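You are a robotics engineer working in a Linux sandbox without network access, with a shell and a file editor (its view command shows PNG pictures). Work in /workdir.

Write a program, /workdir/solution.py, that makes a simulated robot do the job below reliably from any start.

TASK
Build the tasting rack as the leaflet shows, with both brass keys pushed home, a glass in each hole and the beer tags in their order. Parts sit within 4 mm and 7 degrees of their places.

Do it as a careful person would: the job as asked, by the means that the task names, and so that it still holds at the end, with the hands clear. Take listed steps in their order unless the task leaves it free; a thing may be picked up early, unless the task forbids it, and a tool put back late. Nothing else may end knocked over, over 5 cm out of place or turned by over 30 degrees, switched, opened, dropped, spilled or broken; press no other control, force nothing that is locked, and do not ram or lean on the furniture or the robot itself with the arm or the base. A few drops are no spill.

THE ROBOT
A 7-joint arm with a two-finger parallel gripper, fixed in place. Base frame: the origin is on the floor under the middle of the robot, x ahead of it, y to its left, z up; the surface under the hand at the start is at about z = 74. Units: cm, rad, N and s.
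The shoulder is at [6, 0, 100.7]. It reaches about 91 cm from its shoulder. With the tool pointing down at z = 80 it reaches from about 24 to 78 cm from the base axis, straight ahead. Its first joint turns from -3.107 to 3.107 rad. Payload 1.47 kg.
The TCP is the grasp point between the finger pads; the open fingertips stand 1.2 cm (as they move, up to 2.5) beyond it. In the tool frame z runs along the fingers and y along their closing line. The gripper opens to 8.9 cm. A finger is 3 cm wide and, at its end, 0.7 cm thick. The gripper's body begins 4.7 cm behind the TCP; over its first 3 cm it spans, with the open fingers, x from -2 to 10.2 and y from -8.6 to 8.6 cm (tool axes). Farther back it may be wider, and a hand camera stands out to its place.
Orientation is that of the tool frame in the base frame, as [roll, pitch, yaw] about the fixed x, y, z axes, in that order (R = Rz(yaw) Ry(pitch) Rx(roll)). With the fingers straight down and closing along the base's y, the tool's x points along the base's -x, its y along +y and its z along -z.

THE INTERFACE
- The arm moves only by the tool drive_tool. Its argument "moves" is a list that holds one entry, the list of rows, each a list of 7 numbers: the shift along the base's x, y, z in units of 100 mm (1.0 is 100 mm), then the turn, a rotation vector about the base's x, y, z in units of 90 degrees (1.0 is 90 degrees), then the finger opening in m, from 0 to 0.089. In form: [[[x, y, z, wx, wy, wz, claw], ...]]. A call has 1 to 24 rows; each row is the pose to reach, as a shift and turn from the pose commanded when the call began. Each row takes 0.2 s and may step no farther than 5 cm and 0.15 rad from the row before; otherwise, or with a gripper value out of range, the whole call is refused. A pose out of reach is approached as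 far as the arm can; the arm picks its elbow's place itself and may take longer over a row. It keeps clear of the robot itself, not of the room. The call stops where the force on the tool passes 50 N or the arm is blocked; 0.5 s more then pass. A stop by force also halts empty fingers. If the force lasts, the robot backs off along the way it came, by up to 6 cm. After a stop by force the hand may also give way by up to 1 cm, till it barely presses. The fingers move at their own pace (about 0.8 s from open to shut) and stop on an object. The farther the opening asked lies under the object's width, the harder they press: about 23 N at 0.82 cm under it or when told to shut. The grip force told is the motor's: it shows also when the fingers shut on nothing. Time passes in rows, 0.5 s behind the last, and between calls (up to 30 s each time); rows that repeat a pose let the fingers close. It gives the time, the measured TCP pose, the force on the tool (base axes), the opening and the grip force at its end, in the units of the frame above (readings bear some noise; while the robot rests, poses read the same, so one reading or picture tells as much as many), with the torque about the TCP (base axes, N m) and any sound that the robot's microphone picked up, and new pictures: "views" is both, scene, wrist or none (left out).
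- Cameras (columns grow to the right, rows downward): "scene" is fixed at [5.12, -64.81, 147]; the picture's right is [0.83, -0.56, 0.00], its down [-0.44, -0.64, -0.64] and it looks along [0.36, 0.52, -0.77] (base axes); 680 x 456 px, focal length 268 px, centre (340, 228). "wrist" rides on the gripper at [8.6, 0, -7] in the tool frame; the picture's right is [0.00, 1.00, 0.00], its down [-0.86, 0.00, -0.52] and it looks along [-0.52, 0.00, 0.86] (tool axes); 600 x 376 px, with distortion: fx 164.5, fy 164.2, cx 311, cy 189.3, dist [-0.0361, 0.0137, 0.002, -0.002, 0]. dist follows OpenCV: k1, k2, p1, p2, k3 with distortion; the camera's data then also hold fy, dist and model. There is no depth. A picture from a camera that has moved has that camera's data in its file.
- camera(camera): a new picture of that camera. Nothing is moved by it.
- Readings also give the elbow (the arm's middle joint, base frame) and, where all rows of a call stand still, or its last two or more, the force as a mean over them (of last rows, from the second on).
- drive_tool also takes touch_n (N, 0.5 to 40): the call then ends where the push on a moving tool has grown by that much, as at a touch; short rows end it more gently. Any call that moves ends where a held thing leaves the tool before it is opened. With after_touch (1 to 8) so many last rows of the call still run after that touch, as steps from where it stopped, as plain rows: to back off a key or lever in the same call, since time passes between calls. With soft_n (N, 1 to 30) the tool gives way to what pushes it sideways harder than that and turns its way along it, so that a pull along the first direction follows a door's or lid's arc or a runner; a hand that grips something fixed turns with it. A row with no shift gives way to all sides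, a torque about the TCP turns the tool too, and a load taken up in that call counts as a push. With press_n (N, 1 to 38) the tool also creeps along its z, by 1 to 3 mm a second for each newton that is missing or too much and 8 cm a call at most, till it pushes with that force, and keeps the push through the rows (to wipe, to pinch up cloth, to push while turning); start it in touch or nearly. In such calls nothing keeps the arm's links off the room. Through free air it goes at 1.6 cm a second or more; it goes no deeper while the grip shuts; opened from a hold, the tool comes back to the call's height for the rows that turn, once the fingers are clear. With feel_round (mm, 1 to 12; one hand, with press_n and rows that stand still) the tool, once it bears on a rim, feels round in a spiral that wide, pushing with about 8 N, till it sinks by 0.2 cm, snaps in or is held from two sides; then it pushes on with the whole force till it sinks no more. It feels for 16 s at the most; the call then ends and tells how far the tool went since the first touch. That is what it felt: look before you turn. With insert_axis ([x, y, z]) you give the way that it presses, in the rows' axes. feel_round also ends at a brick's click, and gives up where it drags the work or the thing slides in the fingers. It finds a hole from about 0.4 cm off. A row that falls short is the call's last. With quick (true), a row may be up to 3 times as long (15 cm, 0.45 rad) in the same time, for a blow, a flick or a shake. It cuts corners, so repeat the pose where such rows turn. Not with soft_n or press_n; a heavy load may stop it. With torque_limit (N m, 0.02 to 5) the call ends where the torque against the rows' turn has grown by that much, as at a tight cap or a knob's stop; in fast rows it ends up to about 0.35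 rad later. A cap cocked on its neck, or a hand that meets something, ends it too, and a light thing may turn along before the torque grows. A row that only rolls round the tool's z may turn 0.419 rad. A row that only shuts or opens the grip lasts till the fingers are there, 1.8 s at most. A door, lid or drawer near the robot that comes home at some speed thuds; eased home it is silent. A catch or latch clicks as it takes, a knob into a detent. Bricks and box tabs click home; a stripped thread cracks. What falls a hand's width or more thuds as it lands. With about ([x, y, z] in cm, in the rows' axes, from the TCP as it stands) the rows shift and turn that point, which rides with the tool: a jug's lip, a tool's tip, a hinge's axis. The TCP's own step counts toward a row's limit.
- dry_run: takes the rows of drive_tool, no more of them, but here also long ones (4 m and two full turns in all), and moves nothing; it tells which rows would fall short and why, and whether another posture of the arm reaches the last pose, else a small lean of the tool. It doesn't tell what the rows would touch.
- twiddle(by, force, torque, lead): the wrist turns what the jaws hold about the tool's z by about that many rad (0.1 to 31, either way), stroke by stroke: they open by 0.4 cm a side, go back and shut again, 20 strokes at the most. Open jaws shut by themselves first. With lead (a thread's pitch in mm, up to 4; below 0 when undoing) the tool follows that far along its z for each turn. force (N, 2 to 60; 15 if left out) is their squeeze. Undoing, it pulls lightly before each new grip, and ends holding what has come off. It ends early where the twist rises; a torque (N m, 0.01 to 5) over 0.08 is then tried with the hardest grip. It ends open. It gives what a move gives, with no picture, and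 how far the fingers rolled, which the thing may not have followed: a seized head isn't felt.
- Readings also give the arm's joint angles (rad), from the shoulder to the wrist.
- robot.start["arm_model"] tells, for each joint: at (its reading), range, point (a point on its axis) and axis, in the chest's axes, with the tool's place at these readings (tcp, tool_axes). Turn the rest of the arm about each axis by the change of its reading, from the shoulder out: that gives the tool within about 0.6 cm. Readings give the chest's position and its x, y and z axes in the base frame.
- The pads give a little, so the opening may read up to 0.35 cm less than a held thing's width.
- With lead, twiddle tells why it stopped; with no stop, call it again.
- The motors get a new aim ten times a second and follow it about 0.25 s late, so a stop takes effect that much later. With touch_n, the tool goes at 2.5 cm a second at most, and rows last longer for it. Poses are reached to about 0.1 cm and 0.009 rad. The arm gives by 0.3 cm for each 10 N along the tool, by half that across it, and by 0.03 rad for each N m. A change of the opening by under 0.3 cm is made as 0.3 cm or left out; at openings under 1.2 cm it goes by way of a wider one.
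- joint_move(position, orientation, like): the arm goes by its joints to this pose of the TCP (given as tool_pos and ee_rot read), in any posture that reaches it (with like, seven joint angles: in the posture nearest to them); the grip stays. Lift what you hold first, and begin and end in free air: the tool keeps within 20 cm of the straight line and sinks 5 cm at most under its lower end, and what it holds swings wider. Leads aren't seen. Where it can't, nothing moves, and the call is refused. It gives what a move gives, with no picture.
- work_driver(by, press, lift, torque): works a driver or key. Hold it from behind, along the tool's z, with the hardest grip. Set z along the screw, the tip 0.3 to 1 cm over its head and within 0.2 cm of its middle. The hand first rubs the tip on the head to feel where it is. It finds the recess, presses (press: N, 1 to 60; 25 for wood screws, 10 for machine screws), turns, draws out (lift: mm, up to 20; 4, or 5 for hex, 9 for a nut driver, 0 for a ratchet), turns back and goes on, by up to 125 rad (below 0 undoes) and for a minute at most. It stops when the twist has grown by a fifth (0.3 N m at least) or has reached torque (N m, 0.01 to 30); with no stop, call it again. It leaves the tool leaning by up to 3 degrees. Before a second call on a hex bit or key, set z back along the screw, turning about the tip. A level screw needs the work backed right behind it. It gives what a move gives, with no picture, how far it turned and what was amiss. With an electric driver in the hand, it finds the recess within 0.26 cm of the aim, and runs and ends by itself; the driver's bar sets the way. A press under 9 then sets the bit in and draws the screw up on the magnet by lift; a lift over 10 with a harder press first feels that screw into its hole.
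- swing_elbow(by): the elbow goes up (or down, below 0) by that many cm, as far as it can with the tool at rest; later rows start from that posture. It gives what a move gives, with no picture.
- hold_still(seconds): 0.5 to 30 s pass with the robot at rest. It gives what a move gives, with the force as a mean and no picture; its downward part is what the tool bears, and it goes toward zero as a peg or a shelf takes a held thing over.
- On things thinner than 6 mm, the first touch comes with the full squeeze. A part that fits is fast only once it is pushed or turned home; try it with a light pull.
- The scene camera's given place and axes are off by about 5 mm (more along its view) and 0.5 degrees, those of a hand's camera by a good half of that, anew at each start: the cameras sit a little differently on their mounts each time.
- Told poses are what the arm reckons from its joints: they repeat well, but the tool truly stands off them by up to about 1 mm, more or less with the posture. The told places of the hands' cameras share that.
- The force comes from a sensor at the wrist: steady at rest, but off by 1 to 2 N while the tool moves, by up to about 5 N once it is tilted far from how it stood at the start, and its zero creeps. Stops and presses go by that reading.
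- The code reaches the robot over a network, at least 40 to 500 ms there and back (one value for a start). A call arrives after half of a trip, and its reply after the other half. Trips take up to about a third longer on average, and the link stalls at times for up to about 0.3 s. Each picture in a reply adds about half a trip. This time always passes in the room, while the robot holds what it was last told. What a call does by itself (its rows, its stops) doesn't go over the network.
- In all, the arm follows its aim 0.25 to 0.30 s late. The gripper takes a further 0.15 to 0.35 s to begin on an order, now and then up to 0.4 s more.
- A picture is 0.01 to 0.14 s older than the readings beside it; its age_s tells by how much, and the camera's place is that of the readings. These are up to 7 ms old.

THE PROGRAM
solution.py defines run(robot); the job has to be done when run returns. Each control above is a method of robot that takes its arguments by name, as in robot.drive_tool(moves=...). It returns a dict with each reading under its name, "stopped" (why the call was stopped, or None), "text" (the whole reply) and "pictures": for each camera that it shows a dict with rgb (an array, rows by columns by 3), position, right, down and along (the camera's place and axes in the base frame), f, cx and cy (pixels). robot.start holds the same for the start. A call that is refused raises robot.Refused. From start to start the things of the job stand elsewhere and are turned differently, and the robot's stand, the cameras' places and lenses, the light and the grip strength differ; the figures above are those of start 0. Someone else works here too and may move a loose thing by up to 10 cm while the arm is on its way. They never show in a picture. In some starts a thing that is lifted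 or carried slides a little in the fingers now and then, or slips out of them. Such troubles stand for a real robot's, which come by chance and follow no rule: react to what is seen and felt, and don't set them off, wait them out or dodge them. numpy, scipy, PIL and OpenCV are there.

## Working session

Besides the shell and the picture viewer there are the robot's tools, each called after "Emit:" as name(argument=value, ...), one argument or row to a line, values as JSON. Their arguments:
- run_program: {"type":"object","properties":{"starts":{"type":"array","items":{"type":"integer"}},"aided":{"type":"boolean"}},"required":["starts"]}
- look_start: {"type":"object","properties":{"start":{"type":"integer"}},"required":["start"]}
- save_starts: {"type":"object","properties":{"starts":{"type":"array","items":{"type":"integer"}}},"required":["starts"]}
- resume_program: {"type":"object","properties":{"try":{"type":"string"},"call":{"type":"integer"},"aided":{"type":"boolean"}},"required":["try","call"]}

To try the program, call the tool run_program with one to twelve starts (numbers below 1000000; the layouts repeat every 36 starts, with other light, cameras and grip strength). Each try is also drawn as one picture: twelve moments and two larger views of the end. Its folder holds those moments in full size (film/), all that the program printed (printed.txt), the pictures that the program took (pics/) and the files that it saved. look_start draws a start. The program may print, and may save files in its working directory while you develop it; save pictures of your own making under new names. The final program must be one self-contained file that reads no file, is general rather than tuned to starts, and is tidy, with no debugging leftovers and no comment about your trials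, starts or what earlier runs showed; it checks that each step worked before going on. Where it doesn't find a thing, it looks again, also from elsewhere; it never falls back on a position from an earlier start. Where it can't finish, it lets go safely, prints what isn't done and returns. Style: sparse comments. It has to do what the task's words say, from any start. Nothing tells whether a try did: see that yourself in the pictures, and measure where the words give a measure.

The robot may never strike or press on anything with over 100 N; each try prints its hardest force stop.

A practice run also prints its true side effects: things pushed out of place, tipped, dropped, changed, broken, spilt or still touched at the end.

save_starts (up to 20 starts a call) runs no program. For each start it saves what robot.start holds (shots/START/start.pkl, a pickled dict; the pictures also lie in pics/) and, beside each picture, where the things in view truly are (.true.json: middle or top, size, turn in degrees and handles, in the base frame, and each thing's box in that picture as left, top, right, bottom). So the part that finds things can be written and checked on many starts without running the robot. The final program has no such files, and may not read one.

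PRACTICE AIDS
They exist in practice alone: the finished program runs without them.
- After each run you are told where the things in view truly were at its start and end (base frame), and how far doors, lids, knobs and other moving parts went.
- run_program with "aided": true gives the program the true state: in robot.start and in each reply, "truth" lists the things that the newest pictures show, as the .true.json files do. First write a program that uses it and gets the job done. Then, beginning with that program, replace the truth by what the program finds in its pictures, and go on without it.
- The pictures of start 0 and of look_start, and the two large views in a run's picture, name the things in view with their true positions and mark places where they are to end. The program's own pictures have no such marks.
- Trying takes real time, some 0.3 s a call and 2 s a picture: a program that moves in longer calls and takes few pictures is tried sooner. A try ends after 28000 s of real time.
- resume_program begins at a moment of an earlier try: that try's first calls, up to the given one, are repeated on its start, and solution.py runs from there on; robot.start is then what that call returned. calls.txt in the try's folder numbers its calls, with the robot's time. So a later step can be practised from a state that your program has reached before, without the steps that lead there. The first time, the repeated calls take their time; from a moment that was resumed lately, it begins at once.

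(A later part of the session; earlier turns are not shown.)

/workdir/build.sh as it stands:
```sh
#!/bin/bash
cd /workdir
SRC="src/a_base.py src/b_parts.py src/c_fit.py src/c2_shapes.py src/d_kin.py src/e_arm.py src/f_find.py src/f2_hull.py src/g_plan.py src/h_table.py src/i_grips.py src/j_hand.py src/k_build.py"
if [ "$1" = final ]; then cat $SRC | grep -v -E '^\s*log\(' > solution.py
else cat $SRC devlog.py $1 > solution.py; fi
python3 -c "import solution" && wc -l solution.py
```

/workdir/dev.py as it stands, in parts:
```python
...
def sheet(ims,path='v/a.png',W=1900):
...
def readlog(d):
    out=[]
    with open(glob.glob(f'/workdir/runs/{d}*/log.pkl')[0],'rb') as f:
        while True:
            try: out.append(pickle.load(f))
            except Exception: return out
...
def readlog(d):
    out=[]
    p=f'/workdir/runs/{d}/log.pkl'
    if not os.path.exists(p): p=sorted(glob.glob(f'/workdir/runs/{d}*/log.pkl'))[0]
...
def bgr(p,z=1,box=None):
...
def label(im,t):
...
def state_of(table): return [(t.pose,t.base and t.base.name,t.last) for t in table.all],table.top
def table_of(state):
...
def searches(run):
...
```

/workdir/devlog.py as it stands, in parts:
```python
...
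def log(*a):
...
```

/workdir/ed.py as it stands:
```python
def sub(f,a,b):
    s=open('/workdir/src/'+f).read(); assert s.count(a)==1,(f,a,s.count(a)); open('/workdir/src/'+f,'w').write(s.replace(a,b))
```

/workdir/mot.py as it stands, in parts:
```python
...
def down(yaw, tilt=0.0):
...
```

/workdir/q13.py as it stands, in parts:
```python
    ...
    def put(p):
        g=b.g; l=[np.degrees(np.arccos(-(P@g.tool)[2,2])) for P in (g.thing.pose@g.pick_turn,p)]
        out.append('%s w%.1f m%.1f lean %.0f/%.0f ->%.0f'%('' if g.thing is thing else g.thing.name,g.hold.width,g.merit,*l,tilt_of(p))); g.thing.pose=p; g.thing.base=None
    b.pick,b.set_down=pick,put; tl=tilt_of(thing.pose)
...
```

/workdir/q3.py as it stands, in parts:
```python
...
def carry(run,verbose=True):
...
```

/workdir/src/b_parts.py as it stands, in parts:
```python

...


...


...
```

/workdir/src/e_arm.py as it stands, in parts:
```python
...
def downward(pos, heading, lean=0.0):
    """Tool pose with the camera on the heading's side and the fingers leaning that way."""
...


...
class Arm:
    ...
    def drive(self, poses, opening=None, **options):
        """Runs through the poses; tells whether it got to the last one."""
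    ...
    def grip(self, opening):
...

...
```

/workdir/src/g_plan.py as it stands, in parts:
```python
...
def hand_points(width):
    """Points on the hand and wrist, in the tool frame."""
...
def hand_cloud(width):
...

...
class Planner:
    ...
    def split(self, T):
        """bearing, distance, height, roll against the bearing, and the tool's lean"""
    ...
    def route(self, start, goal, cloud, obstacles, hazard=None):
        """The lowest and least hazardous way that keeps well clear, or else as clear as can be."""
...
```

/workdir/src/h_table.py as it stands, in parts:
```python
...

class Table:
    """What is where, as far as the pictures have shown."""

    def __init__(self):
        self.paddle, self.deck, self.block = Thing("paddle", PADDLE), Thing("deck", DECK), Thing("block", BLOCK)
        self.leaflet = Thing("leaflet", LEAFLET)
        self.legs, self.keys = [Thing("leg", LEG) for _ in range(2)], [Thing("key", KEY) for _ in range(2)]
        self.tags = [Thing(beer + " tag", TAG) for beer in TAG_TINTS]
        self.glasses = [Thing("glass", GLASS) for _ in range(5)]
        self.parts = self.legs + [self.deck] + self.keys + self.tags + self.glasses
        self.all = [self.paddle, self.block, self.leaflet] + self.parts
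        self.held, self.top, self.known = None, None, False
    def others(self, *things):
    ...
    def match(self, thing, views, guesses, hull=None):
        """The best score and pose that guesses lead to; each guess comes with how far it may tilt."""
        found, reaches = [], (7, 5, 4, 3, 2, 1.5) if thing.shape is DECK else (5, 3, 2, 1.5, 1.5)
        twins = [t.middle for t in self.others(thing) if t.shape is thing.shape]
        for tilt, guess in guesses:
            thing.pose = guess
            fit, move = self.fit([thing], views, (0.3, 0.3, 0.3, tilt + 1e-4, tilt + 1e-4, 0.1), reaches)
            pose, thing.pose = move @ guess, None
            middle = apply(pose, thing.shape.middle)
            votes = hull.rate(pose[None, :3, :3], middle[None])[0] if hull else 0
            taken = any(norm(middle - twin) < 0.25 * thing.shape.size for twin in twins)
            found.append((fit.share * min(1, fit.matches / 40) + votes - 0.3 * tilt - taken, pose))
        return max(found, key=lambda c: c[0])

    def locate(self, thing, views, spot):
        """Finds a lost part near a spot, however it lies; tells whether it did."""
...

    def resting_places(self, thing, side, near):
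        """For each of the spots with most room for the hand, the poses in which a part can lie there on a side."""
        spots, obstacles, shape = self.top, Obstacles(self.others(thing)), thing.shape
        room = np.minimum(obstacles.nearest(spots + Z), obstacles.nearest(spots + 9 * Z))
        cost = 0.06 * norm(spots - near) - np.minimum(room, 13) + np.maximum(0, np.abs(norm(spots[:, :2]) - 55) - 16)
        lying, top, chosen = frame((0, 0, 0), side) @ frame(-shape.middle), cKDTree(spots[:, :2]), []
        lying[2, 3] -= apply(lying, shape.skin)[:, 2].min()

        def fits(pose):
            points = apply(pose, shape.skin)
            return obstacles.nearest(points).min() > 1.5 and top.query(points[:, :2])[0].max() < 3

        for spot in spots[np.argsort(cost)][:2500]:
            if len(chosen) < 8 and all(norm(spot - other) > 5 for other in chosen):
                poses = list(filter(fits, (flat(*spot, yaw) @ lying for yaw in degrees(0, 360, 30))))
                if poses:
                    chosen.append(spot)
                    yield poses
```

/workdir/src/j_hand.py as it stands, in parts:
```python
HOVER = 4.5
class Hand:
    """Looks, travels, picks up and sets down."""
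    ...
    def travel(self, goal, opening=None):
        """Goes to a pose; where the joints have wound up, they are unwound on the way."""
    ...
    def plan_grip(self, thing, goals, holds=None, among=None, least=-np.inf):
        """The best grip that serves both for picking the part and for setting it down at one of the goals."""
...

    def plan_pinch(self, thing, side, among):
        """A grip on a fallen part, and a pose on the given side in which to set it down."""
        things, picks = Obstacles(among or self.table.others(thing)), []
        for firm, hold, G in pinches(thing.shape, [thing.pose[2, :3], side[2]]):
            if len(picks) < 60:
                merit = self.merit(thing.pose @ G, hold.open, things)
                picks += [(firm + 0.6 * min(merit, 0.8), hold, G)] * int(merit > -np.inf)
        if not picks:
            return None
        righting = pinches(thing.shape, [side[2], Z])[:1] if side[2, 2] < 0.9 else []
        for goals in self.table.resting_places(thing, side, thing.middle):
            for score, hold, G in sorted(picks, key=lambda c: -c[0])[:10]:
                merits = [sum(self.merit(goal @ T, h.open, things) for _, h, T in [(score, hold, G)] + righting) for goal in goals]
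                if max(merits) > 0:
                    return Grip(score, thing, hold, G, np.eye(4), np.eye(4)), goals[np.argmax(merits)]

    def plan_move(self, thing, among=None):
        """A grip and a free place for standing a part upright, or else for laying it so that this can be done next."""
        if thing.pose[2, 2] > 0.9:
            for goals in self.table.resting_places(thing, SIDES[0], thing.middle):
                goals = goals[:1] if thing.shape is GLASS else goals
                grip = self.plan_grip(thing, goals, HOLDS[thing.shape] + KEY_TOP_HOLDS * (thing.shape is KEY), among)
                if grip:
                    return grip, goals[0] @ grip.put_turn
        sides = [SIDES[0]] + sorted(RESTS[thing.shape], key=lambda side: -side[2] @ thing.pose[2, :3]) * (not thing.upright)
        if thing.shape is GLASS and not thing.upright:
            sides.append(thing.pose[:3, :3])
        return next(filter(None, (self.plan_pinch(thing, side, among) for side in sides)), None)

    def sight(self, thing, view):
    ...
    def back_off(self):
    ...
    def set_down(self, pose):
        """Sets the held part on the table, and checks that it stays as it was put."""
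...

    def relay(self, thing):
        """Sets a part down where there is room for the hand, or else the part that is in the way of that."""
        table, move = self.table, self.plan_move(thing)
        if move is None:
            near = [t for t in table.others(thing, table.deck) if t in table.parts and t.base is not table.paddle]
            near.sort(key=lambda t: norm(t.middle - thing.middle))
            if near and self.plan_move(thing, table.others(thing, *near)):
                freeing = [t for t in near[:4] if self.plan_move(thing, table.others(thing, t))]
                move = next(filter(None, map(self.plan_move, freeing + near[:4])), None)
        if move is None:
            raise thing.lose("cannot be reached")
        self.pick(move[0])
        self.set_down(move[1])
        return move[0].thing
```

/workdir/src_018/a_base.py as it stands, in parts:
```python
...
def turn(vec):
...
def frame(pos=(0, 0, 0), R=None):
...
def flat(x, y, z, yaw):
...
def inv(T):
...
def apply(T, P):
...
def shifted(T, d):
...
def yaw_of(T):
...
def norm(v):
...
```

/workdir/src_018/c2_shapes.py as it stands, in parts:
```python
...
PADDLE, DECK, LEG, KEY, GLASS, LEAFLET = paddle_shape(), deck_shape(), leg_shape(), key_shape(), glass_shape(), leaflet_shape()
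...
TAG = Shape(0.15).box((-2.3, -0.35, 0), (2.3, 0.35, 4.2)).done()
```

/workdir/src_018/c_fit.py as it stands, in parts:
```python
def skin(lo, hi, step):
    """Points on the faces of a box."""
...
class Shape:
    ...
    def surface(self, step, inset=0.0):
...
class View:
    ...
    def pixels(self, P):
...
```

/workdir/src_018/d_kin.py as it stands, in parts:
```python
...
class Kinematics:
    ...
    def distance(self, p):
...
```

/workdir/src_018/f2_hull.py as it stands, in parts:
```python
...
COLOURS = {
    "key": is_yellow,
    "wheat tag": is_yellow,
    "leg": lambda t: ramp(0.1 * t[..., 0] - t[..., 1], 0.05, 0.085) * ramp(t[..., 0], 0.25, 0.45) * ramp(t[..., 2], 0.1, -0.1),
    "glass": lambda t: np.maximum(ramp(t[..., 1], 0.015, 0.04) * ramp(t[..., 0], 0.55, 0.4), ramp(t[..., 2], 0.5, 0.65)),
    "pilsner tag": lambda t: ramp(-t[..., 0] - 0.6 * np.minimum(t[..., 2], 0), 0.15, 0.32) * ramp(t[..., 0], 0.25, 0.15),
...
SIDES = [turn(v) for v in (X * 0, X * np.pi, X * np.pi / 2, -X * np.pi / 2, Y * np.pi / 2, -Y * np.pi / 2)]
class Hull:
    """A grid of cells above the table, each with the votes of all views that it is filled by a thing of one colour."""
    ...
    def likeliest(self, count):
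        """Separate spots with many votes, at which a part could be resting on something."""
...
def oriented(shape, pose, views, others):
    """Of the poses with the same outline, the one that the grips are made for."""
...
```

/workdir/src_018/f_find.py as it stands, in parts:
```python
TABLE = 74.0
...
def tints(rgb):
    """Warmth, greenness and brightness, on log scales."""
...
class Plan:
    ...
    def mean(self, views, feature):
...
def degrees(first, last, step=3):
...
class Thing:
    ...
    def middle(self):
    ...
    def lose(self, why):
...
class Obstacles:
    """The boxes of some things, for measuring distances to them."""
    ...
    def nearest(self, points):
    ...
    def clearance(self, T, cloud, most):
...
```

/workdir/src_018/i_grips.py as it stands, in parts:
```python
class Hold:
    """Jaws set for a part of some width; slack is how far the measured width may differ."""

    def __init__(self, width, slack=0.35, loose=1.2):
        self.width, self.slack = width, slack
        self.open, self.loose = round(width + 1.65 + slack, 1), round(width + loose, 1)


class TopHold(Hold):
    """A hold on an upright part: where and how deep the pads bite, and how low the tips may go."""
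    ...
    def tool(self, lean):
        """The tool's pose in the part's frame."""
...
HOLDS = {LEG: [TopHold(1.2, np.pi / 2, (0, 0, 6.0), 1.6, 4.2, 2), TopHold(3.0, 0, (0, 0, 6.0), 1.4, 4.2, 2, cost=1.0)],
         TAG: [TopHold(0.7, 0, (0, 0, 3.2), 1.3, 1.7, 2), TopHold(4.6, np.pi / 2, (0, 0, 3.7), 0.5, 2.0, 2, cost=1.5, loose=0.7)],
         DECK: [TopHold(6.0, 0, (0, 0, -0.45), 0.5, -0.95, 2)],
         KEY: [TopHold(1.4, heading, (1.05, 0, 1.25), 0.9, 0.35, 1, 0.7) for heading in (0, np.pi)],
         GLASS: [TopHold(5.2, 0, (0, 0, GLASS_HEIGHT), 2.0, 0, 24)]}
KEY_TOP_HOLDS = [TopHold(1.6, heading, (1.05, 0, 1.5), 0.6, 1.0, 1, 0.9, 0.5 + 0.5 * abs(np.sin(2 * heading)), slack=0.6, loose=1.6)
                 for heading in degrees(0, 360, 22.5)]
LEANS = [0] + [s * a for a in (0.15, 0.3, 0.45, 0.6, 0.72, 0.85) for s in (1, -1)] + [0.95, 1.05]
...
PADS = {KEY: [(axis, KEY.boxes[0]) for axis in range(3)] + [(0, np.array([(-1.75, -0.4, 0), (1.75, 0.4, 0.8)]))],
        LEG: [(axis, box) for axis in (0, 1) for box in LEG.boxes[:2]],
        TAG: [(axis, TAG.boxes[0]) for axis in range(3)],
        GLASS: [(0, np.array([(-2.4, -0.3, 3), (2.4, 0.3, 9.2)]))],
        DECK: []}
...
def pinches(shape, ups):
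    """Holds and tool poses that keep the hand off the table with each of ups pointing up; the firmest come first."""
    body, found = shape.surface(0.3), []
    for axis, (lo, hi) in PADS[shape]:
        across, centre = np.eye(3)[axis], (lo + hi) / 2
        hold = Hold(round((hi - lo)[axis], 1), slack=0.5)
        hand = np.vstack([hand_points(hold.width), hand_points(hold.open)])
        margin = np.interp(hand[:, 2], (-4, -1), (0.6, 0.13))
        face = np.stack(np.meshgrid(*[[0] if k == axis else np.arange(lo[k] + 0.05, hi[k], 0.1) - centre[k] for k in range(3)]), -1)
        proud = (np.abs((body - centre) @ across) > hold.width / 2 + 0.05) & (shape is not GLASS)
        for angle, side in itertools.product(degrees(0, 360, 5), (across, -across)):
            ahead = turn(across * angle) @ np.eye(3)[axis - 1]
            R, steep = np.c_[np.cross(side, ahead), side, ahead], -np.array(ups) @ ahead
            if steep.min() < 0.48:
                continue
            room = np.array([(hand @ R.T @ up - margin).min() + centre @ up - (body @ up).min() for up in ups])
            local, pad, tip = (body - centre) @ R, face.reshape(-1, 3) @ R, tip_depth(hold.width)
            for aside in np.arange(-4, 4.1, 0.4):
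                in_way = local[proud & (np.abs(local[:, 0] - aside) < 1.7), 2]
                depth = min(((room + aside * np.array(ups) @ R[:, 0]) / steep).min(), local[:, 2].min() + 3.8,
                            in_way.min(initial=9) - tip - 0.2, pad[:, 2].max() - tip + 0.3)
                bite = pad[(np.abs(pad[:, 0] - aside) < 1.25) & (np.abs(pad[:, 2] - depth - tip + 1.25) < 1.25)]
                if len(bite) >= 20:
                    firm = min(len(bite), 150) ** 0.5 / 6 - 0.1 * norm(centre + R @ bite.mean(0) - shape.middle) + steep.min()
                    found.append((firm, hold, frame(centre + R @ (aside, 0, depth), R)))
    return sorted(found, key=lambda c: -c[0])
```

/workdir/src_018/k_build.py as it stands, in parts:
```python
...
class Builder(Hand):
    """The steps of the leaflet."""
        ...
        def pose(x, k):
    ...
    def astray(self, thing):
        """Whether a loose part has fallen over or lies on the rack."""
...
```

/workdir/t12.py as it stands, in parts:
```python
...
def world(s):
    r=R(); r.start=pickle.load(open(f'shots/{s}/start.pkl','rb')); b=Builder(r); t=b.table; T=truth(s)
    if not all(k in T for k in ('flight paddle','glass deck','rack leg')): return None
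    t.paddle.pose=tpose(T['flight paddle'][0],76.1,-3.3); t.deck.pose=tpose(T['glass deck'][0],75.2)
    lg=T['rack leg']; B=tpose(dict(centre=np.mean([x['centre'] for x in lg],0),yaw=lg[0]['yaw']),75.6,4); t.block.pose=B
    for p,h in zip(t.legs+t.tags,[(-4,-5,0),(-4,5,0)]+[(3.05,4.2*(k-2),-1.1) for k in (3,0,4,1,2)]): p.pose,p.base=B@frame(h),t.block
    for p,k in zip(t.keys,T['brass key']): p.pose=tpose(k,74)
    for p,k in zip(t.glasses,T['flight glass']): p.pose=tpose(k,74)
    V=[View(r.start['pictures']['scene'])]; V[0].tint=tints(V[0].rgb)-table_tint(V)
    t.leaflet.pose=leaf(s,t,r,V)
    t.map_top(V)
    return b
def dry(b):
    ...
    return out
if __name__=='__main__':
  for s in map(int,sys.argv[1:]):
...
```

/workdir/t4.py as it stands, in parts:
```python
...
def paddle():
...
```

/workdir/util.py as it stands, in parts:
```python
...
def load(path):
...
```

```bash
cd /workdir; grep -n -E "DROP|TROUBLE|locate|pick" runs/018_start53/notes.txt | tail -22 | cut -c1-140| head -8; cat > q25.py <<'EOF'
# cache the tables of hard cases
exec(open('dev.py').read())
C=pickle.load(open('hard.pkl','rb')) if os.path.exists('hard.pkl') else {}
for arg in sys.argv[1:]:
    run,want=arg.split(':')
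    for n,table,thing,V,spot,t in searches(run):
        if n==int(want):
            print(run,n,table.locate(thing,V,spot),thing.name)
            C[arg]=(state_of(table),table.all.index(thing),readlog(run)[0][3],inv(V[0].told)@V[0].pose,tints(V[0].rgb)[0,0]-V[0].tint[0,0])
pickle.dump(C,open('hard.pkl','wb'))
EOF
OMP_NUM_THREADS=1 python3 q25.py 016_start16:57 018_start32:389 018_start34:50 018_start50:361
cat > q26.py <<'EOF'
# relay planner on the hard cases, with the motions mocked
exec(open('dev.py').read())
import time
class R: pass
def mock(b,thing,out):
    def pick(g): b.g=g
    def put(p):
        g=b.g; l=[np.degrees(np.arccos(-(P@g.tool)[2,2])) for P in (g.thing.pose@g.pick_turn,p)]
        out.append('%s w%.1f m%.1f lean %.0f/%.0f ->%.0f'%('' if g.thing is thing else g.thing.name,g.hold.width,g.merit,*l,np.degrees(np.arccos(min(1,p[2,2]))))); g.thing.pose=p; g.thing.base=None
    def drag(th,T,d):
        out.append('drag %s from %s lean %.0f'%(d[:2].round(1),(T[:3,3]-th.middle).round(1),np.degrees(np.arccos(-T[2,2]))))
        th.pose=shifted(th.pose,d); sk=apply(th.pose,th.shape.skin)
        if Obstacles(b.table.others(th)).nearest(sk-Z*.5).min()>0: th.pose=shifted(th.pose,Z*(TABLE-sk[:,2].min()))
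    b.pick,b.set_down,b.drag=pick,put,drag
def play(b,thing):
    out=[]; t0=time.time(); mock(b,thing,out)
    try:
        for _ in range(7):
            b.relay(thing)
            if not b.astray(thing): break
        else: out.append('LOOP')
    except Trouble as e: out.append(str(e))
    return out,'%.0fs'%(time.time()-t0)
if __name__=='__main__':
  for key,(state,idx,start,mount,tint) in pickle.load(open('hard.pkl','rb')).items():
    if len(sys.argv)>1 and not any(a in key for a in sys.argv[1:]): continue
    r=R(); r.start=start; b=Builder(r); b.table=table_of(state); thing=b.table.all[idx]
    print(key,thing.name,*play(b,thing),flush=True)
EOF
OMP_NUM_THREADS=1 python3 q26.py
```

```text
493:407 pick stout tag [39.772 -4.826 74.   ] 1.405 0.7 [-0.142 34.116 78.372 -1.932 -0.     0.   ]
506:421 pick glass [ 23.2 -73.4  74. ] 1.997 5.2 [-1.341 75.331 83.72   0.032  0.01  -0.3  ]
517:435 pick glass [ 19.2 -64.2  74. ] 2.87 5.2 [-1.368 65.554 83.731  0.059  0.     0.   ]
522:442 DROP glass 8 28 [ 16.677 -42.786  86.655]
523:442 TROUBLE the glass was dropped None
547:452 locate glass 0.844 [ -0.408 -44.515  76.39 ] [0.957 0.288 0.039]
571:463 locate glass 0.864 [ -0.874 -44.604  76.493] [0.992 0.087 0.085]
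597:468 pick glass [  3.753 -43.583  75.945] 3.507 4.8 [-1.727 45.206 77.861  1.945  0.018  0.007]
016_start16 57 True leg
018_start32 389 True stout tag
018_start34 50 True leg
018_start50 361 True glass
016_start16:57 leg ['the leg cannot be reached'] 8s
018_start32:389 stout tag ['the stout tag cannot be reached'] 8s
018_start34:50 leg ['the leg cannot be reached'] 4s
018_start50:361 glass ['the glass cannot be reached'] 1s
```

```bash
cd /workdir; python3 - <<'EOF'
from ed import sub
sub('h_table.py','''    def resting_places(self, thing, side, near):
        """For each of the spots with most room for the hand, the poses in which a part can lie there on a side."""
        spots, obstacles, shape = self.top, Obstacles(self.others(thing)), thing.shape
        room = np.minimum(obstacles.nearest(spots + Z), obstacles.nearest(spots + 9 * Z))
        cost = 0.06 * norm(spots - near) - np.minimum(room, 13) + np.maximum(0, np.abs(norm(spots[:, :2]) - 55) - 16)
''','''    def resting_places(self, thing, side, near):
        """For each of the spots with most room for the hand, the poses in which a part can lie there on a side."""
        spots, obstacles, shape = self.top, Obstacles(self.others(thing)), thing.shape
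        cost = 0.06 * norm(spots - near) - handiness(spots, obstacles, (1, 9))
''')
sub('h_table.py','''

class Table:
''','''

def handiness(spots, obstacles, heights):
    """How well the hand gets at spots: they should be clear of other things, and at a fair distance from the robot."""
    room = np.min([obstacles.nearest(spots + Z * height) for height in heights], 0)
    return np.minimum(room, 13) - np.maximum(0, np.abs(norm(spots[:, :2]) - 55) - 16)


class Table:
''')
sub('i_grips.py','''        LEG: [(axis, box) for axis in (0, 1) for box in LEG.boxes[:2]],''','''        LEG: [(axis, box) for axis in (0, 1) for box in LEG.boxes[:2]] + [(2, LEG.boxes[0])],''')
sub('i_grips.py','''        GLASS: [(0, np.array([(-2.4, -0.3, 3), (2.4, 0.3, 9.2)]))],''','''        GLASS: [(0, np.array([(-2.4, -0.3, 3), (2.4, 0.3, 9.2)]))],''')
sub('j_hand.py','''    def plan_pinch(self, thing, side, among):
        """A grip on a fallen part, and a pose on the given side in which to set it down."""
        things, picks = Obstacles(among or self.table.others(thing)), []
        for firm, hold, G in pinches(thing.shape, [thing.pose[2, :3], side[2]]):
            if len(picks) < 60:
                merit = self.merit(thing.pose @ G, hold.open, things)
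                picks += [(firm + 0.6 * min(merit, 0.8), hold, G)] * int(merit > -np.inf)
        if not picks:
            return None
        righting = pinches(thing.shape, [side[2], Z])[:1] if side[2, 2] < 0.9 else []
''','''    def plan_pinch(self, thing, side, among, spin=0.0):
        """A grip on a fallen part, and a pose on the given side in which to set it down; spin turns the grip round a glass."""
        things, picks, S = Obstacles(among or self.table.others(thing)), [], flat(0, 0, 0, spin)
        for firm, hold, G in pinches(thing.shape, [up @ S[:3, :3] for up in (thing.pose[2, :3], side[2])]):
            if len(picks) < 60:
                merit = self.merit(thing.pose @ S @ G, hold.open, things)
                picks += [(firm + 0.6 * min(merit, 0.8), hold, S @ G)] * int(merit > -np.inf)
        if not picks:
            return None
        righting = pinches(thing.shape, [side[2], Z])[:1] if side[2, 2] < 0.9 else []
''')
sub('j_hand.py','''        if thing.shape is GLASS and not thing.upright:
            sides.append(thing.pose[:3, :3])
        return next(filter(None, (self.plan_pinch(thing, side, among) for side in sides)), None)
''','''        ways = [(side, 0) for side in sides]
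        if thing.shape is GLASS and not thing.upright:
            ways += [(thing.pose[:3, :3], spin) for spin in (0, 0.25, -0.25, 0.5, -0.5)]
        return next(filter(None, (self.plan_pinch(thing, side, among, spin) for side, spin in ways)), None)

    def plan_drag(self, thing, among=None):
        """A pose with the shut fingertips on a part, and a level shift that gives the part more room."""
        things, itself = Obstacles(among or self.table.others(thing)), Obstacles([thing])
        body, foot = apply(thing.pose, thing.shape.surface(0.8, 0.25)), np.r_[thing.middle[:2], TABLE]
        least, shifts = min(things.nearest(body).min(), 0.1) - 0.1, []
        for angle in degrees(0, 360, 10):
            line = np.arange(25)[:, None] * (turn(Z * angle) @ X)
            free = np.cumprod([things.nearest(body + d).min() > least and norm(self.table.top - foot - d).min() < 3 for d in line])
            gains = handiness(foot + line, things, (4, 9)) - 0.1 * norm(line)
            shifts += [(gain, d) for gain, d in zip((gains - gains[0]) * free, line) if gain > 0.5]
        presses = []
        for heading, lean in itertools.product(degrees(0, 360, 22.5), (0, 0.3, -0.3, 0.6, -0.6, 0.9)):
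            tips = apply(downward((0, 0, 0), heading, lean), hand_points(0))
            low = tips[tips[:, 2] < tips[:, 2].min() + 0.05].mean(0)
            poses = (downward(point - low + Z * 0.5, heading, lean) for point in body[np.argsort(norm(body - foot - 9 * Z))[:40:2]])
            T = next((T for T in poses if itself.clearance(T, hand_cloud(0), 1) > 0 and self.merit(T, 0, things) > -np.inf), None)
            presses += [] if T is None else [(abs(lean) + 0.5 * norm((T[:3, 3] + low - foot)[:2]) - 0.3 * self.merit(T, 0, things), T)]
        for (_, shift), (_, T) in itertools.product(sorted(shifts, key=lambda c: -c[0]), sorted(presses, key=lambda c: c[0])[:8]):
            if all(self.merit(shifted(T, shift * s), 0, things) > -np.inf for s in np.linspace(1, 0, int(norm(shift)) + 1)):
                return thing, T, shift
''')
s=open('src/j_hand.py').read()
i=s.index('    def relay(self, thing):')
s=s[:i]+'''    def carry(self, grip, pose):
        self.pick(grip)
        self.set_down(pose)
        return grip.thing

    def drag(self, thing, T, shift):
        """Presses lightly on a part with shut fingers and draws it along."""
        arm = self.arm
        self.travel(T @ frame(-Z * HOVER), 0)
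        arm.move(T, step=0.5, touch_n=3)
        arm.move(shifted(T, -Z * 1.0), step=0.15, touch_n=2.5)
        start = arm.aim
        arm.drive([shifted(start, shift * s - Z * 0.1) for s in np.linspace(0, 1, int(2 * norm(shift)) + 2)], touch_n=15)
        log("drag", shift, (start - T)[:3, 3], (arm.aim - start)[:3, 3], arm.force, arm.stopped)
        thing.pose = shifted(thing.pose, (arm.aim - start)[:3, 3])
        self.back_off()
        thing.lose("has been drawn away")

    def relay(self, thing):
        """Brings a part to where there is room for the hand, or else takes away a part that is in the way of that."""
        table = self.table
        movable = [t for t in table.others(thing, table.deck) if t in table.parts and (t.base is not table.paddle or t.shape in (TAG, GLASS))]
        near = sorted(movable, key=lambda t: norm(t.middle - thing.middle))
        for plan, action in ((self.plan_move, self.carry), (self.plan_drag, self.drag)):
            move = plan(thing)
            if move:
                return action(*move)
            if plan(thing, table.others(thing, *near)):
                freeing = [t for t in near[:4] if plan(thing, table.others(thing, t))]
                move = next(filter(None, map(self.plan_move, freeing + near[:4])), None)
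                if move:
                    return self.carry(*move)
        raise thing.lose("cannot be reached")
'''
open('src/j_hand.py','w').write(s)
EOF
OMP_NUM_THREADS=1 python3 q26.py
```

```text
016_start16:57 leg ['the leg cannot be reached'] 16s
018_start32:389 stout tag ['the stout tag cannot be reached'] 106s
018_start34:50 leg ['pilsner tag w0.7 m2.2 lean 0/0 ->0', ' w3.8 m2.0 lean 10/10 ->90', ' w5.6 m3.0 lean 45/45 ->0'] 15s
018_start50:361 glass ['the glass cannot be reached'] 7s
```

```bash
cd /workdir; cat > q27.py <<'EOF'
exec(open('q26.py').read().split("if __name__")[0])
def topview(table,thing,k=14):
    im=np.full((440,470,3),255,np.uint8); c=thing.middle
    px=lambda p:(int(235-(p[1]-c[1])*k),int(220-(p[0]-c[0])*k))
    for th in table.others():
        for lo,hi in th.shape.boxes:
            P=apply(th.pose,skin(lo,hi,9) if th.shape is not GLASS else th.shape.skin)
            cv2.polylines(im,[cv2.convexHull(np.array([px(p) for p in P]))],True,(0,0,255) if th is thing else (90,90,90),1,cv2.LINE_AA)
    return im
if __name__=='__main__':
  ims=[]
  for key,(state,idx,start,mount,tint) in pickle.load(open('hard.pkl','rb')).items():
    if len(sys.argv)>1 and not any(a in key for a in sys.argv[1:]): continue
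    table=table_of(state); thing=table.all[idx]; ims.append(label(topview(table,thing),key))
  sheet(ims)
EOF
python3 q27.py
```

```text
(no output)
```

View /workdir/v/a.png

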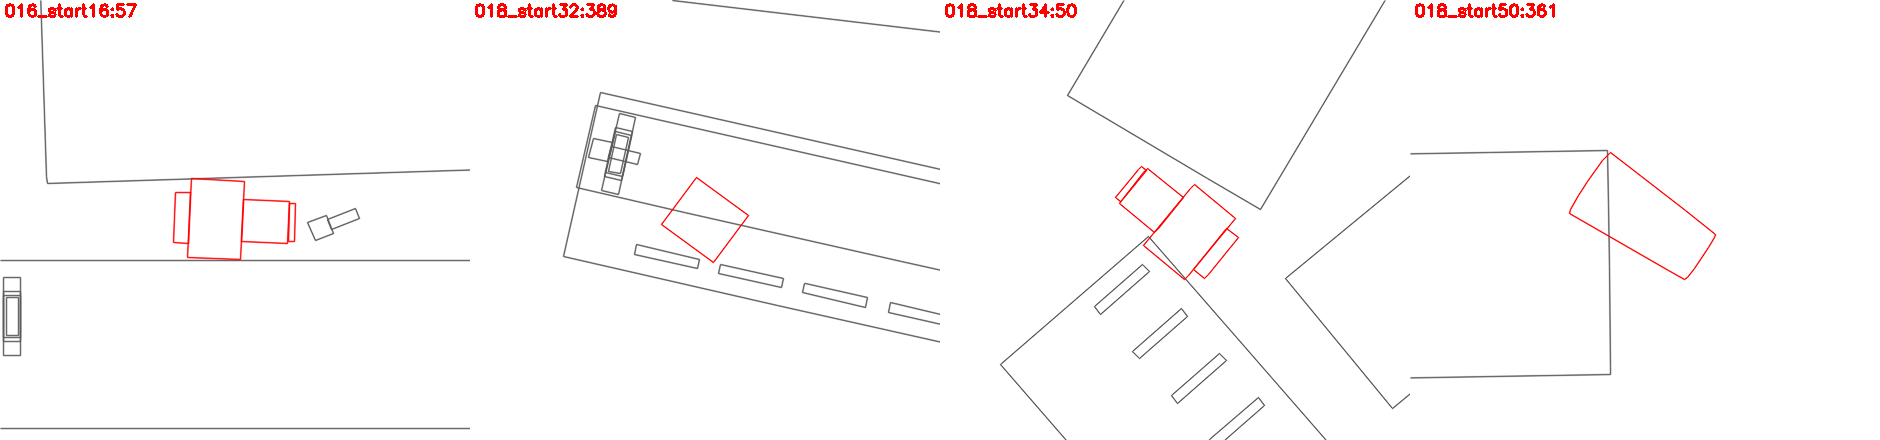

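```bash
cd /workdir; python3 - <<'EOF'
from ed import sub
sub('j_hand.py','''        for angle in degrees(0, 360, 10):
            line''','''        for angle in yaw_of(self.table.paddle.pose) + degrees(0, 360, 10):
            line''')
sub('j_hand.py','''        presses = []
''','''        presses = []
        log("shifts", len(shifts))
''')
sub('j_hand.py','''        for (_, shift), (_, T) in''','''        log("presses", len(presses))
        for (_, shift), (_, T) in''')
EOF
cat > q28.py <<'EOF'
exec(open('q26.py').read().split("if __name__")[0])
log=print
for key,(state,idx,start,mount,tint) in pickle.load(open('hard.pkl','rb')).items():
    if len(sys.argv)>1 and not any(a in key for a in sys.argv[1:]): continue
    r=R(); r.start=start; b=Builder(r); b.table=t=table_of(state); thing=b.table.all[idx]
    for am in (None,t.others(thing,*t.tags)):
        t0=time.time(); m=b.plan_drag(thing,am); print(key,m and (m[2],m[1][2,2]),time.time()-t0)
    print(inv(t.paddle.pose)@thing.pose,(inv(t.paddle.pose)@t.leaflet.pose)[:3,3])
EOF
OMP_NUM_THREADS=1 python3 q28.py 16: 32:
```

```text
shifts 0
presses 56
016_start16:57 None 4.1554856300354
shifts 0
presses 56
016_start16:57 None 3.7047414779663086
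[[-0.    -0.044  0.999 -4.711]
 [ 0.    -0.999 -0.044  9.029]
 [ 1.     0.     0.    -1.515]
 [ 0.     0.     0.     1.   ]] [ 6.114 12.174 -1.564]
shifts 34
presses 0
018_start32:389 None 7.860944509506226
shifts 205
presses 5
018_start32:389 (array([-17.555,   3.977,   0.   ]), np.float64(-0.8253356149096783)) 6.958723783493042
[[ 0.913  0.    -0.409 -9.482]
 [-0.409 -0.    -0.913  0.699]
 [-0.     1.    -0.     0.394]
 [ 0.     0.     0.     1.   ]] [-4.786 14.795 -1.506]
```

```bash
cd /workdir; OMP_NUM_THREADS=1 python3 q26.py 32:
```

```text
018_start32:389 stout tag ['the stout tag cannot be reached'] 109s
```

```bash
cd /workdir; cat > q28.py <<'EOF'
exec(open('q26.py').read().split("if __name__")[0])
for key,(state,idx,start,mount,tint) in pickle.load(open('hard.pkl','rb')).items():
    if len(sys.argv)>1 and not any(a in key for a in sys.argv[1:]): continue
    r=R(); r.start=start; b=Builder(r); b.table=t=table_of(state); thing=b.table.all[idx]
    for g in t.tags[:4]:
        t0=time.time(); m=b.plan_grip(g,[g.pose]); print(g.name,m and m.merit,time.time()-t0)
        t0=time.time(); m=b.plan_move(g); print(g.name,m and m[0].merit,time.time()-t0)
        t0=time.time(); m=b.plan_drag(thing,t.others(thing,g)); print(g.name,m and m[2],time.time()-t0)
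EOF
OMP_NUM_THREADS=1 python3 q28.py 32:
```

```text
pilsner tag None 0.20548534393310547
pilsner tag None 4.938502788543701
pilsner tag [-13.454   8.659   0.   ] 4.867257595062256
wheat tag None 0.08686423301696777
wheat tag None 5.31964898109436
wheat tag None 7.190195798873901
pale ale tag None 0.1745905876159668
pale ale tag None 5.330369234085083
pale ale tag None 7.3092052936553955
amber tag None 0.21378421783447266
amber tag None 6.964944839477539
amber tag None 7.5742506980896
```

```bash
cd /workdir; cat > q28.py <<'EOF'
exec(open('q26.py').read().split("if __name__")[0])
for key,(state,idx,start,mount,tint) in pickle.load(open('hard.pkl','rb')).items():
    if len(sys.argv)>1 and not any(a in key for a in sys.argv[1:]): continue
    r=R(); r.start=start; b=Builder(r); b.table=t=table_of(state); thing=b.table.all[idx]
    g=t.tags[3]; print(inv(t.paddle.pose)@g.pose, t.held)
    h=HOLDS[TAG][0]
    for lean in LEANS[:7]:
      for S in h.turns:
        T=g.pose@S@h.tool(lean); print(lean,[(o.name,round(Obstacles([o]).clearance(T,hand_cloud(w),1.5),2)) for w in (h.open,h.loose) for o in t.others(g) if Obstacles([o]).clearance(T,hand_cloud(w),1.5)<.5],b.planner.split(T)[3].round(2))
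EOF
OMP_NUM_THREADS=1 python3 q28.py 32:
```

```text
[[-1.    -0.001 -0.     6.172]
 [ 0.001 -1.    -0.    -4.407]
 [-0.    -0.     1.    -1.106]
 [ 0.     0.     0.     1.   ]] None
0 [('deck', np.float64(-0.13)), ('deck', np.float64(0.27))] 1.25
0 [('deck', np.float64(-0.13)), ('deck', np.float64(0.27))] -1.89
0.15 [('deck', np.float64(-0.12)), ('deck', np.float64(0.01))] 1.25
0.15 [('deck', np.float64(-0.13)), ('deck', np.float64(0.01))] -1.9
-0.15 [('deck', np.float64(-0.13)), ('deck', np.float64(0.01))] 1.24
-0.15 [('deck', np.float64(-0.12)), ('deck', np.float64(0.01))] -1.89
0.3 [('deck', np.float64(-0.23)), ('deck', np.float64(-0.25))] 1.26
0.3 [('deck', np.float64(-0.23)), ('deck', np.float64(-0.25))] -1.9
-0.3 [('deck', np.float64(-0.23)), ('deck', np.float64(-0.25))] 1.24
-0.3 [('deck', np.float64(-0.23)), ('deck', np.float64(-0.25))] -1.89
0.45 [('deck', np.float64(-0.56)), ('deck', np.float64(-0.31))] 1.26
0.45 [('deck', np.float64(-0.56)), ('deck', np.float64(-0.32))] -1.9
-0.45 [('deck', np.float64(-0.56)), ('deck', np.float64(-0.32))] 1.24
-0.45 [('deck', np.float64(-0.56)), ('deck', np.float64(-0.31))] -1.88
```

```bash
cd /workdir; python3 - <<'EOF'
from ed import sub
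sub('i_grips.py','''    """Jaws set for a part of some width; slack is how far the measured width may differ."""

    def __init__(self, width, slack=0.35, loose=1.2):
        self.width, self.slack = width, slack
        self.open, self.loose = round(width + 1.65 + slack, 1), round(width + loose, 1)
''','''    """Jaws for a part of some width: how far the measured width may differ, and their play to take it and to let it go."""

    def __init__(self, width, slack=0.35, play=2.0, loose=1.2):
        self.width, self.slack = width, slack
        self.open, self.loose = round(width + play, 1), round(width + min(loose, play), 1)
''')
sub('i_grips.py','''         TAG: [TopHold(0.7, 0, (0, 0, 3.2), 1.3, 1.7, 2), TopHold(4.6, np.pi / 2, (0, 0, 3.7), 0.5, 2.0, 2, cost=1.5, loose=0.7)],
''','''         TAG: [TopHold(0.7, 0, (0, 0, 3.2), 1.3, 1.7, 2), TopHold(4.6, np.pi / 2, (0, 0, 3.7), 0.5, 2.0, 2, cost=1.5, loose=0.7),
               TopHold(0.7, 0, (0, 0, 3.2), 1.3, 2.0, 2, cost=2.0, play=1.0)],
''')
sub('i_grips.py','''KEY_TOP_HOLDS = [TopHold(1.6, heading, (1.05, 0, 1.5), 0.6, 1.0, 1, 0.9, 0.5 + 0.5 * abs(np.sin(2 * heading)), slack=0.6, loose=1.6)
                 for heading in degrees(0, 360, 22.5)]''','''KEY_TOP_HOLDS = [TopHold(1.6, heading, (1.05, 0, 1.5), 0.6, 1.0, 1, 0.9, 0.5 + 0.5 * abs(np.sin(2 * heading)),
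                         slack=0.6, play=2.2, loose=1.6) for heading in degrees(0, 360, 22.5)]''')
sub('i_grips.py','''        hold = Hold(round((hi - lo)[axis], 1), slack=0.5)
''','''        hold, narrow = (Hold(round((hi - lo)[axis], 1), 0.5, play) for play in (2.1, 1.0))
''')
sub('i_grips.py','''                    found.append((firm, hold, frame(centre + R @ (aside, 0, depth), R)))
''','''                    G = frame(centre + R @ (aside, 0, depth), R)
                    found += [(firm, hold, G), (firm - 1.5, narrow, G)]
''')
EOF
sed -i '/log("shifts"/d;/log("presses"/d' src/j_hand.py
OMP_NUM_THREADS=1 python3 q26.py
```

```text
016_start16:57 leg ['the leg cannot be reached'] 19s
018_start32:389 stout tag ['wheat tag w0.7 m-0.2 lean 0/0 ->0', ' w4.6 m1.4 lean 60/30 ->0'] 26s
018_start34:50 leg ['pilsner tag w0.7 m2.2 lean 0/0 ->0', ' w3.8 m2.0 lean 10/10 ->90', ' w5.6 m3.0 lean 45/45 ->0'] 22s
018_start50:361 glass ['the glass cannot be reached'] 7s
```

```bash
cd /workdir; cat > q29.py <<'EOF'
# random flat falls along the carried routes: how many can the relay planner free?
exec(open('t12.py').read().split("if __name__")[0])
exec(open('q26.py').read().split("class R: pass")[1].split("if __name__")[0])
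import copy
def fall(table,thing,p,rng):
    sh=thing.shape; ob=Obstacles(table.others(thing))
    sides={LEG:[SIDES[4],SIDES[5]],TAG:SIDES[2:4],KEY:SIDES[2:4]*2+[SIDES[0],SIDES[4]],GLASS:[turn(X*(np.pi/2-.068))]}[sh]
    for _ in range(200):
        P=flat(*(p[:2]+rng.normal(size=2)*3.5),0,rng.uniform(0,6.28))@frame((0,0,0),sides[rng.integers(len(sides))])@frame(-sh.middle)
        body=sh.surface(.4); z0=apply(P,body)[:,2].min()
        for h in (0,1.2,1.6,2.1):
            Q=shifted(P,Z*(TABLE+h-z0)); B=apply(Q,body)
            if ob.nearest(B+Z*.1).min()>0.02 and (h==0 or ob.nearest(np.r_[apply(Q,sh.middle)[:2],TABLE+h-.1][None])[0]<0):
                return oriented(sh,Q,[],[]) if sh is GLASS else Q
def cases(s):
    b=world(s); rng=np.random.default_rng(s); route=b.planner.route; out=[]
    def r(start,goal,*a):
        o=route(start,goal,*a); th=b.table.held
        if th and th.shape is not DECK and rng.random()<{LEG:.8,TAG:.5,KEY:.4,GLASS:.2}[th.shape]:
            T=([start]*4+o)[rng.integers(min(22,len(o)))]; Q=fall(b.table,th,apply(T@b.in_hand,th.shape.middle),rng)
            if Q is not None:
                st=state_of(b.table); i=b.table.all.index(th); st[0][i]=(Q,None,None); out.append((st,i))
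        return o
    b.planner.route=r; dry(b); return out
if __name__=='__main__':
  for s in map(int,sys.argv[1:]):
    r=R(); r.start=pickle.load(open(f'shots/{s}/start.pkl','rb'))
    for k,(st,i) in enumerate(cases(s)):
        b=Builder(r); b.table=table_of(st); thing=b.table.all[i]; where=apply(inv(b.table.paddle.pose),thing.middle).round(0)
        if not b.astray(thing): continue
        out,t=play(b,thing); print(s,k,thing.name,where,'r%.0f'%b.arm.joints.distance(st[0][i][0][:3,3]),out,t,flush=True)
        if 'reached' in out[-1] or 'LOOP' in out:
            pickle.dump((st,i,r.start,None,None),open(f'v/hard_{s}_{k}.pkl','wb'))
EOF
(OMP_NUM_THREADS=1 nohup python3 q29.py $(seq 0 35) > v/q29.txt 2>&1 &) 
cat > x_drag.py <<'EOF'


_relay = Hand.relay
DRAGGED = set()


def _relay_by_drag(self, thing):
    if thing not in DRAGGED and not thing.upright and thing.shape is not GLASS:
        DRAGGED.add(thing)
        move = self.plan_drag(thing)
        log("forced drag", thing.name, thing.middle, move and move[1][2, 2])
        if move:
            return self.drag(*move)
    return _relay(self, thing)


Hand.relay = _relay_by_drag
EOF
cat x_slip.py x_drag.py > x_both.py; ./build.sh x_both.py
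```

```text
2026 solution.py
```

```bash
cd /workdir; cat > q30.py <<'EOF'
exec(open('dev.py').read())
run,want=sys.argv[1].split(':')
log=lambda *a: a[0] in('first','locate') and print(*a)
for n,table,thing,V,spot,t in searches(run):
    if int(want) in (0,n): break
print(n,spot,t)
others=table.others(thing); H=Hull(V,thing,others,spot,15,.5); c=list(H.likeliest(3)); print(c)
ims=[]
for v in V:
    uv=v.pixels(apply(inv(v.pose),[t['centre']]))[0].astype(int); box=(max(0,uv[0]-70),max(0,uv[1]-60),uv[0]+70,uv[1]+60)
    m=COLOURS[thing.name](cv2.GaussianBlur(v.tint,(0,0),.6))
    ims.append(np.vstack([bgr(v,2.6,box),bgr({'rgb':np.repeat(m[...,None]*255,3,2)},2.6,box)]))
sheet(ims)
i=((np.array(t['centre'])-H.corner)/.5).round().astype(int); print(H.votes[i[0]-4:i[0]+5,i[1]-4:i[1]+5,i[2]].round(2))
print(table.locate(thing,V,spot))
EOF
OMP_NUM_THREADS=1 python3 q30.py 018_start41:0
```

```text
38 [26.175 63.917 85.899] {'name': 'rack leg', 'centre': [11.2, 67.5, 78.4], 'size': [1.2, 5.6, 8.6], 'yaw': -36.0, 'tilt': 90, 'foot_top_z': [75.6, 81.2]}
[array([12.675, 69.417, 78.25 ]), array([38.675, 70.917, 79.75 ]), array([11.175, 66.917, 83.75 ])]
[]
first 0.04464719994370786
locate leg 0.04464719994370786 [40.672 71.573 75.338] [-0.975 -0.136  0.179]
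False
```

View /workdir/v/a.png

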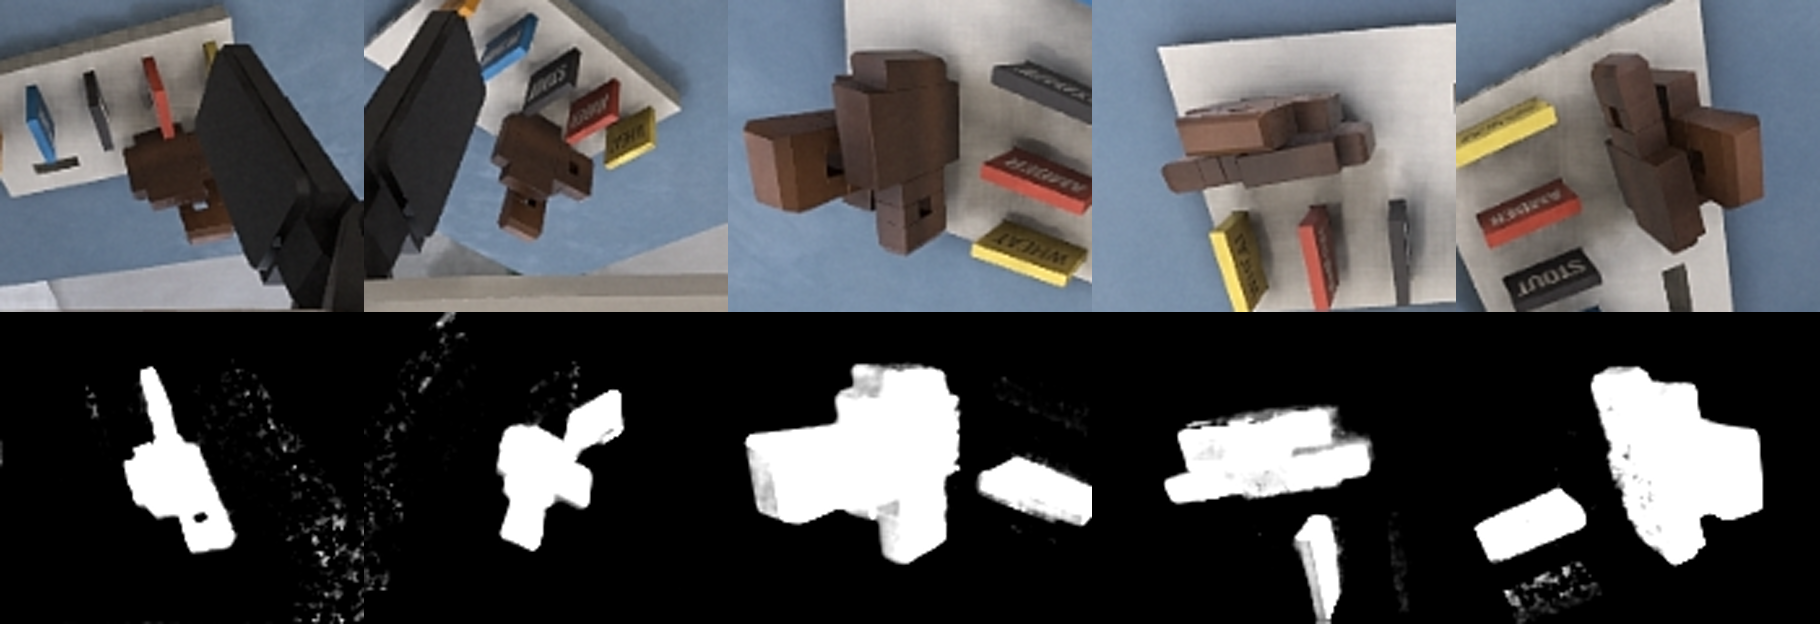

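```bash
cd /workdir; python3 - <<'EOF'
from ed import sub
sub('h_table.py','''        twins = [t.middle for t in self.others(thing) if t.shape is thing.shape]
''','''        twins, grains = [t for t in self.others(thing) if t.shape is thing.shape], thing.shape.surface(0.7, 0.25)
''')
sub('h_table.py','''            taken = any(norm(middle - twin) < 0.25 * thing.shape.size for twin in twins)
''','''            taken = bool(twins) and (Obstacles(twins).nearest(apply(pose, grains)) < 0).mean() > 0.2
''')
EOF
OMP_NUM_THREADS=1 python3 q30.py 018_start41:0 | tail -4; OMP_NUM_THREADS=1 python3 q30.py 018_start41:50 | tail -3;  cat v/q29.txt | cut -c1-200
```

```text
[]
first 0.9009733756924796
locate leg 0.9009733756924796 [11.053 67.522 78.434] [-0.  1.  0.]
True
first 0.9242557234779314
locate leg 0.9242557234779314 [11.04  67.511 78.432] [ 0. -1.  0.]
True
0 0 leg [-40.  12.   0.] r70 [' w5.6 m2.5 lean 30/60 ->0'] 1s
0 1 amber tag [-26.  -8.  -2.] r45 [' w4.6 m2.0 lean 45/45 ->0'] 0s
0 2 glass [33. -1.  0.] r53 [' w4.8 m3.5 lean 4/4 ->86', ' w4.8 m3.2 lean 41/45 ->0'] 1s
1 0 leg [-35.   4.   0.] r62 [' w5.6 m3.4 lean 0/0 ->90', ' w5.6 m3.0 lean 45/45 ->0'] 3s
1 1 leg [-39.  -6.   0.] r55 [' w5.6 m0.9 lean 30/60 ->0'] 0s
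1 2 key [ 36. -26.  -1.] r55 [' w1.4 m2.4 lean 55/35 ->0'] 0s
1 3 amber tag [-24. -12.  -2.] r48 [' w4.6 m-0.3 lean 30/60 ->0'] 0s
1 4 glass [25.  2.  2.] r69 [' w4.8 m3.1 lean 36/50 ->0'] 1s
2 0 leg [ 37. -14.   0.] r68 [' w5.6 m3.2 lean 5/5 ->90', ' w5.6 m3.0 lean 45/45 ->0'] 2s
2 1 wheat tag [23. -0.  0.] r52 [' w4.6 m3.2 lean 0/0 ->90', ' w4.6 m2.0 lean 45/45 ->0'] 3s
2 2 amber tag [25. -5. -2.] r56 ['drag [10.8  1.9] from [-0.2  0.3  3. ] lean 0', ' w4.6 m2.0 lean 45/45 ->0'] 14s
2 3 glass [ -1. -11.   0.] r63 [' w4.8 m3.5 lean 4/4 ->86', ' w4.8 m3.2 lean 41/45 ->0'] 1s
3 0 leg [-39.  28.  -2.] r77 [' w5.6 m3.3 lean 20/20 ->90', ' w5.6 m3.0 lean 45/45 ->0'] 3s
3 1 leg [-20. -14.  -0.] r37 [' w3.0 m2.7 lean 45/45 ->0'] 1s
3 2 key [4. 6. 2.] r48 [' w1.9 m2.3 lean 20/20 ->90', ' w1.4 m2.5 lean 55/35 ->0'] 6s
3 3 pilsner tag [-31.  14.  -0.] r63 [' w4.2 m3.2 lean 0/0 ->90', ' w4.6 m2.0 lean 45/45 ->0'] 2s
3 4 wheat tag [-36.   5.  -0.] r60 [' w4.6 m3.3 lean 0/0 ->90', ' w4.6 m2.0 lean 45/45 ->0'] 2s
3 5 glass [22. -9.  0.] r35 [' w4.8 m2.8 lean 26/60 ->0'] 1s
3 6 glass [ 27. -26.   0.] r31 [' w4.8 m3.2 lean 41/45 ->0'] 0s
4 0 leg [ 12. -15.  -0.] r49 [' w5.6 m2.7 lean 45/45 ->0'] 1s
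4 1 key [ 11. -11.  -0.] r54 [' w1.4 m2.2 lean 30/60 ->0'] 0s
4 2 pilsner tag [-38.   9.  -0.] r71 [' w4.6 m3.0 lean 5/5 ->90', ' w4.6 m2.0 lean 45/45 ->0'] 2s
4 3 pale ale tag [-29.   8.  -0.] r69 [' w4.6 m1.4 lean 35/55 ->0'] 0s
4 4 amber tag [-29. -21.  -2.] r44 [' w4.6 m3.5 lean 0/0 ->90', ' w4.6 m2.0 lean 45/45 ->0'] 1s
4 5 stout tag [-30.   3.  -0.] r66 [' w4.6 m3.3 lean 0/0 ->90', ' w4.6 m2.0 lean 45/45 ->0'] 1s
5 0 key [  2. -20.  -1.] r35 [' w1.4 m2.4 lean 55/35 ->0'] 0s
5 1 key [14. 11. -0.] r67 [' w1.9 m3.2 lean 10/10 ->90', ' w1.4 m2.5 lean 55/35 ->0'] 3s
5 2 pale ale tag [-12.   3.   0.] r58 ['the pale ale tag cannot be reached'] 22s
5 3 stout tag [ -7. -15.  -2.] r43 [' w4.6 m3.5 lean 0/0 ->90', ' w4.6 m2.0 lean 45/45 ->0'] 1s
5 4 glass [ 28. -20.   0.] r39 [' w4.8 m3.2 lean 41/45 ->0'] 0s
```

```bash
cd /workdir; ./build.sh x_both.py
```

```text
2026 solution.py
```

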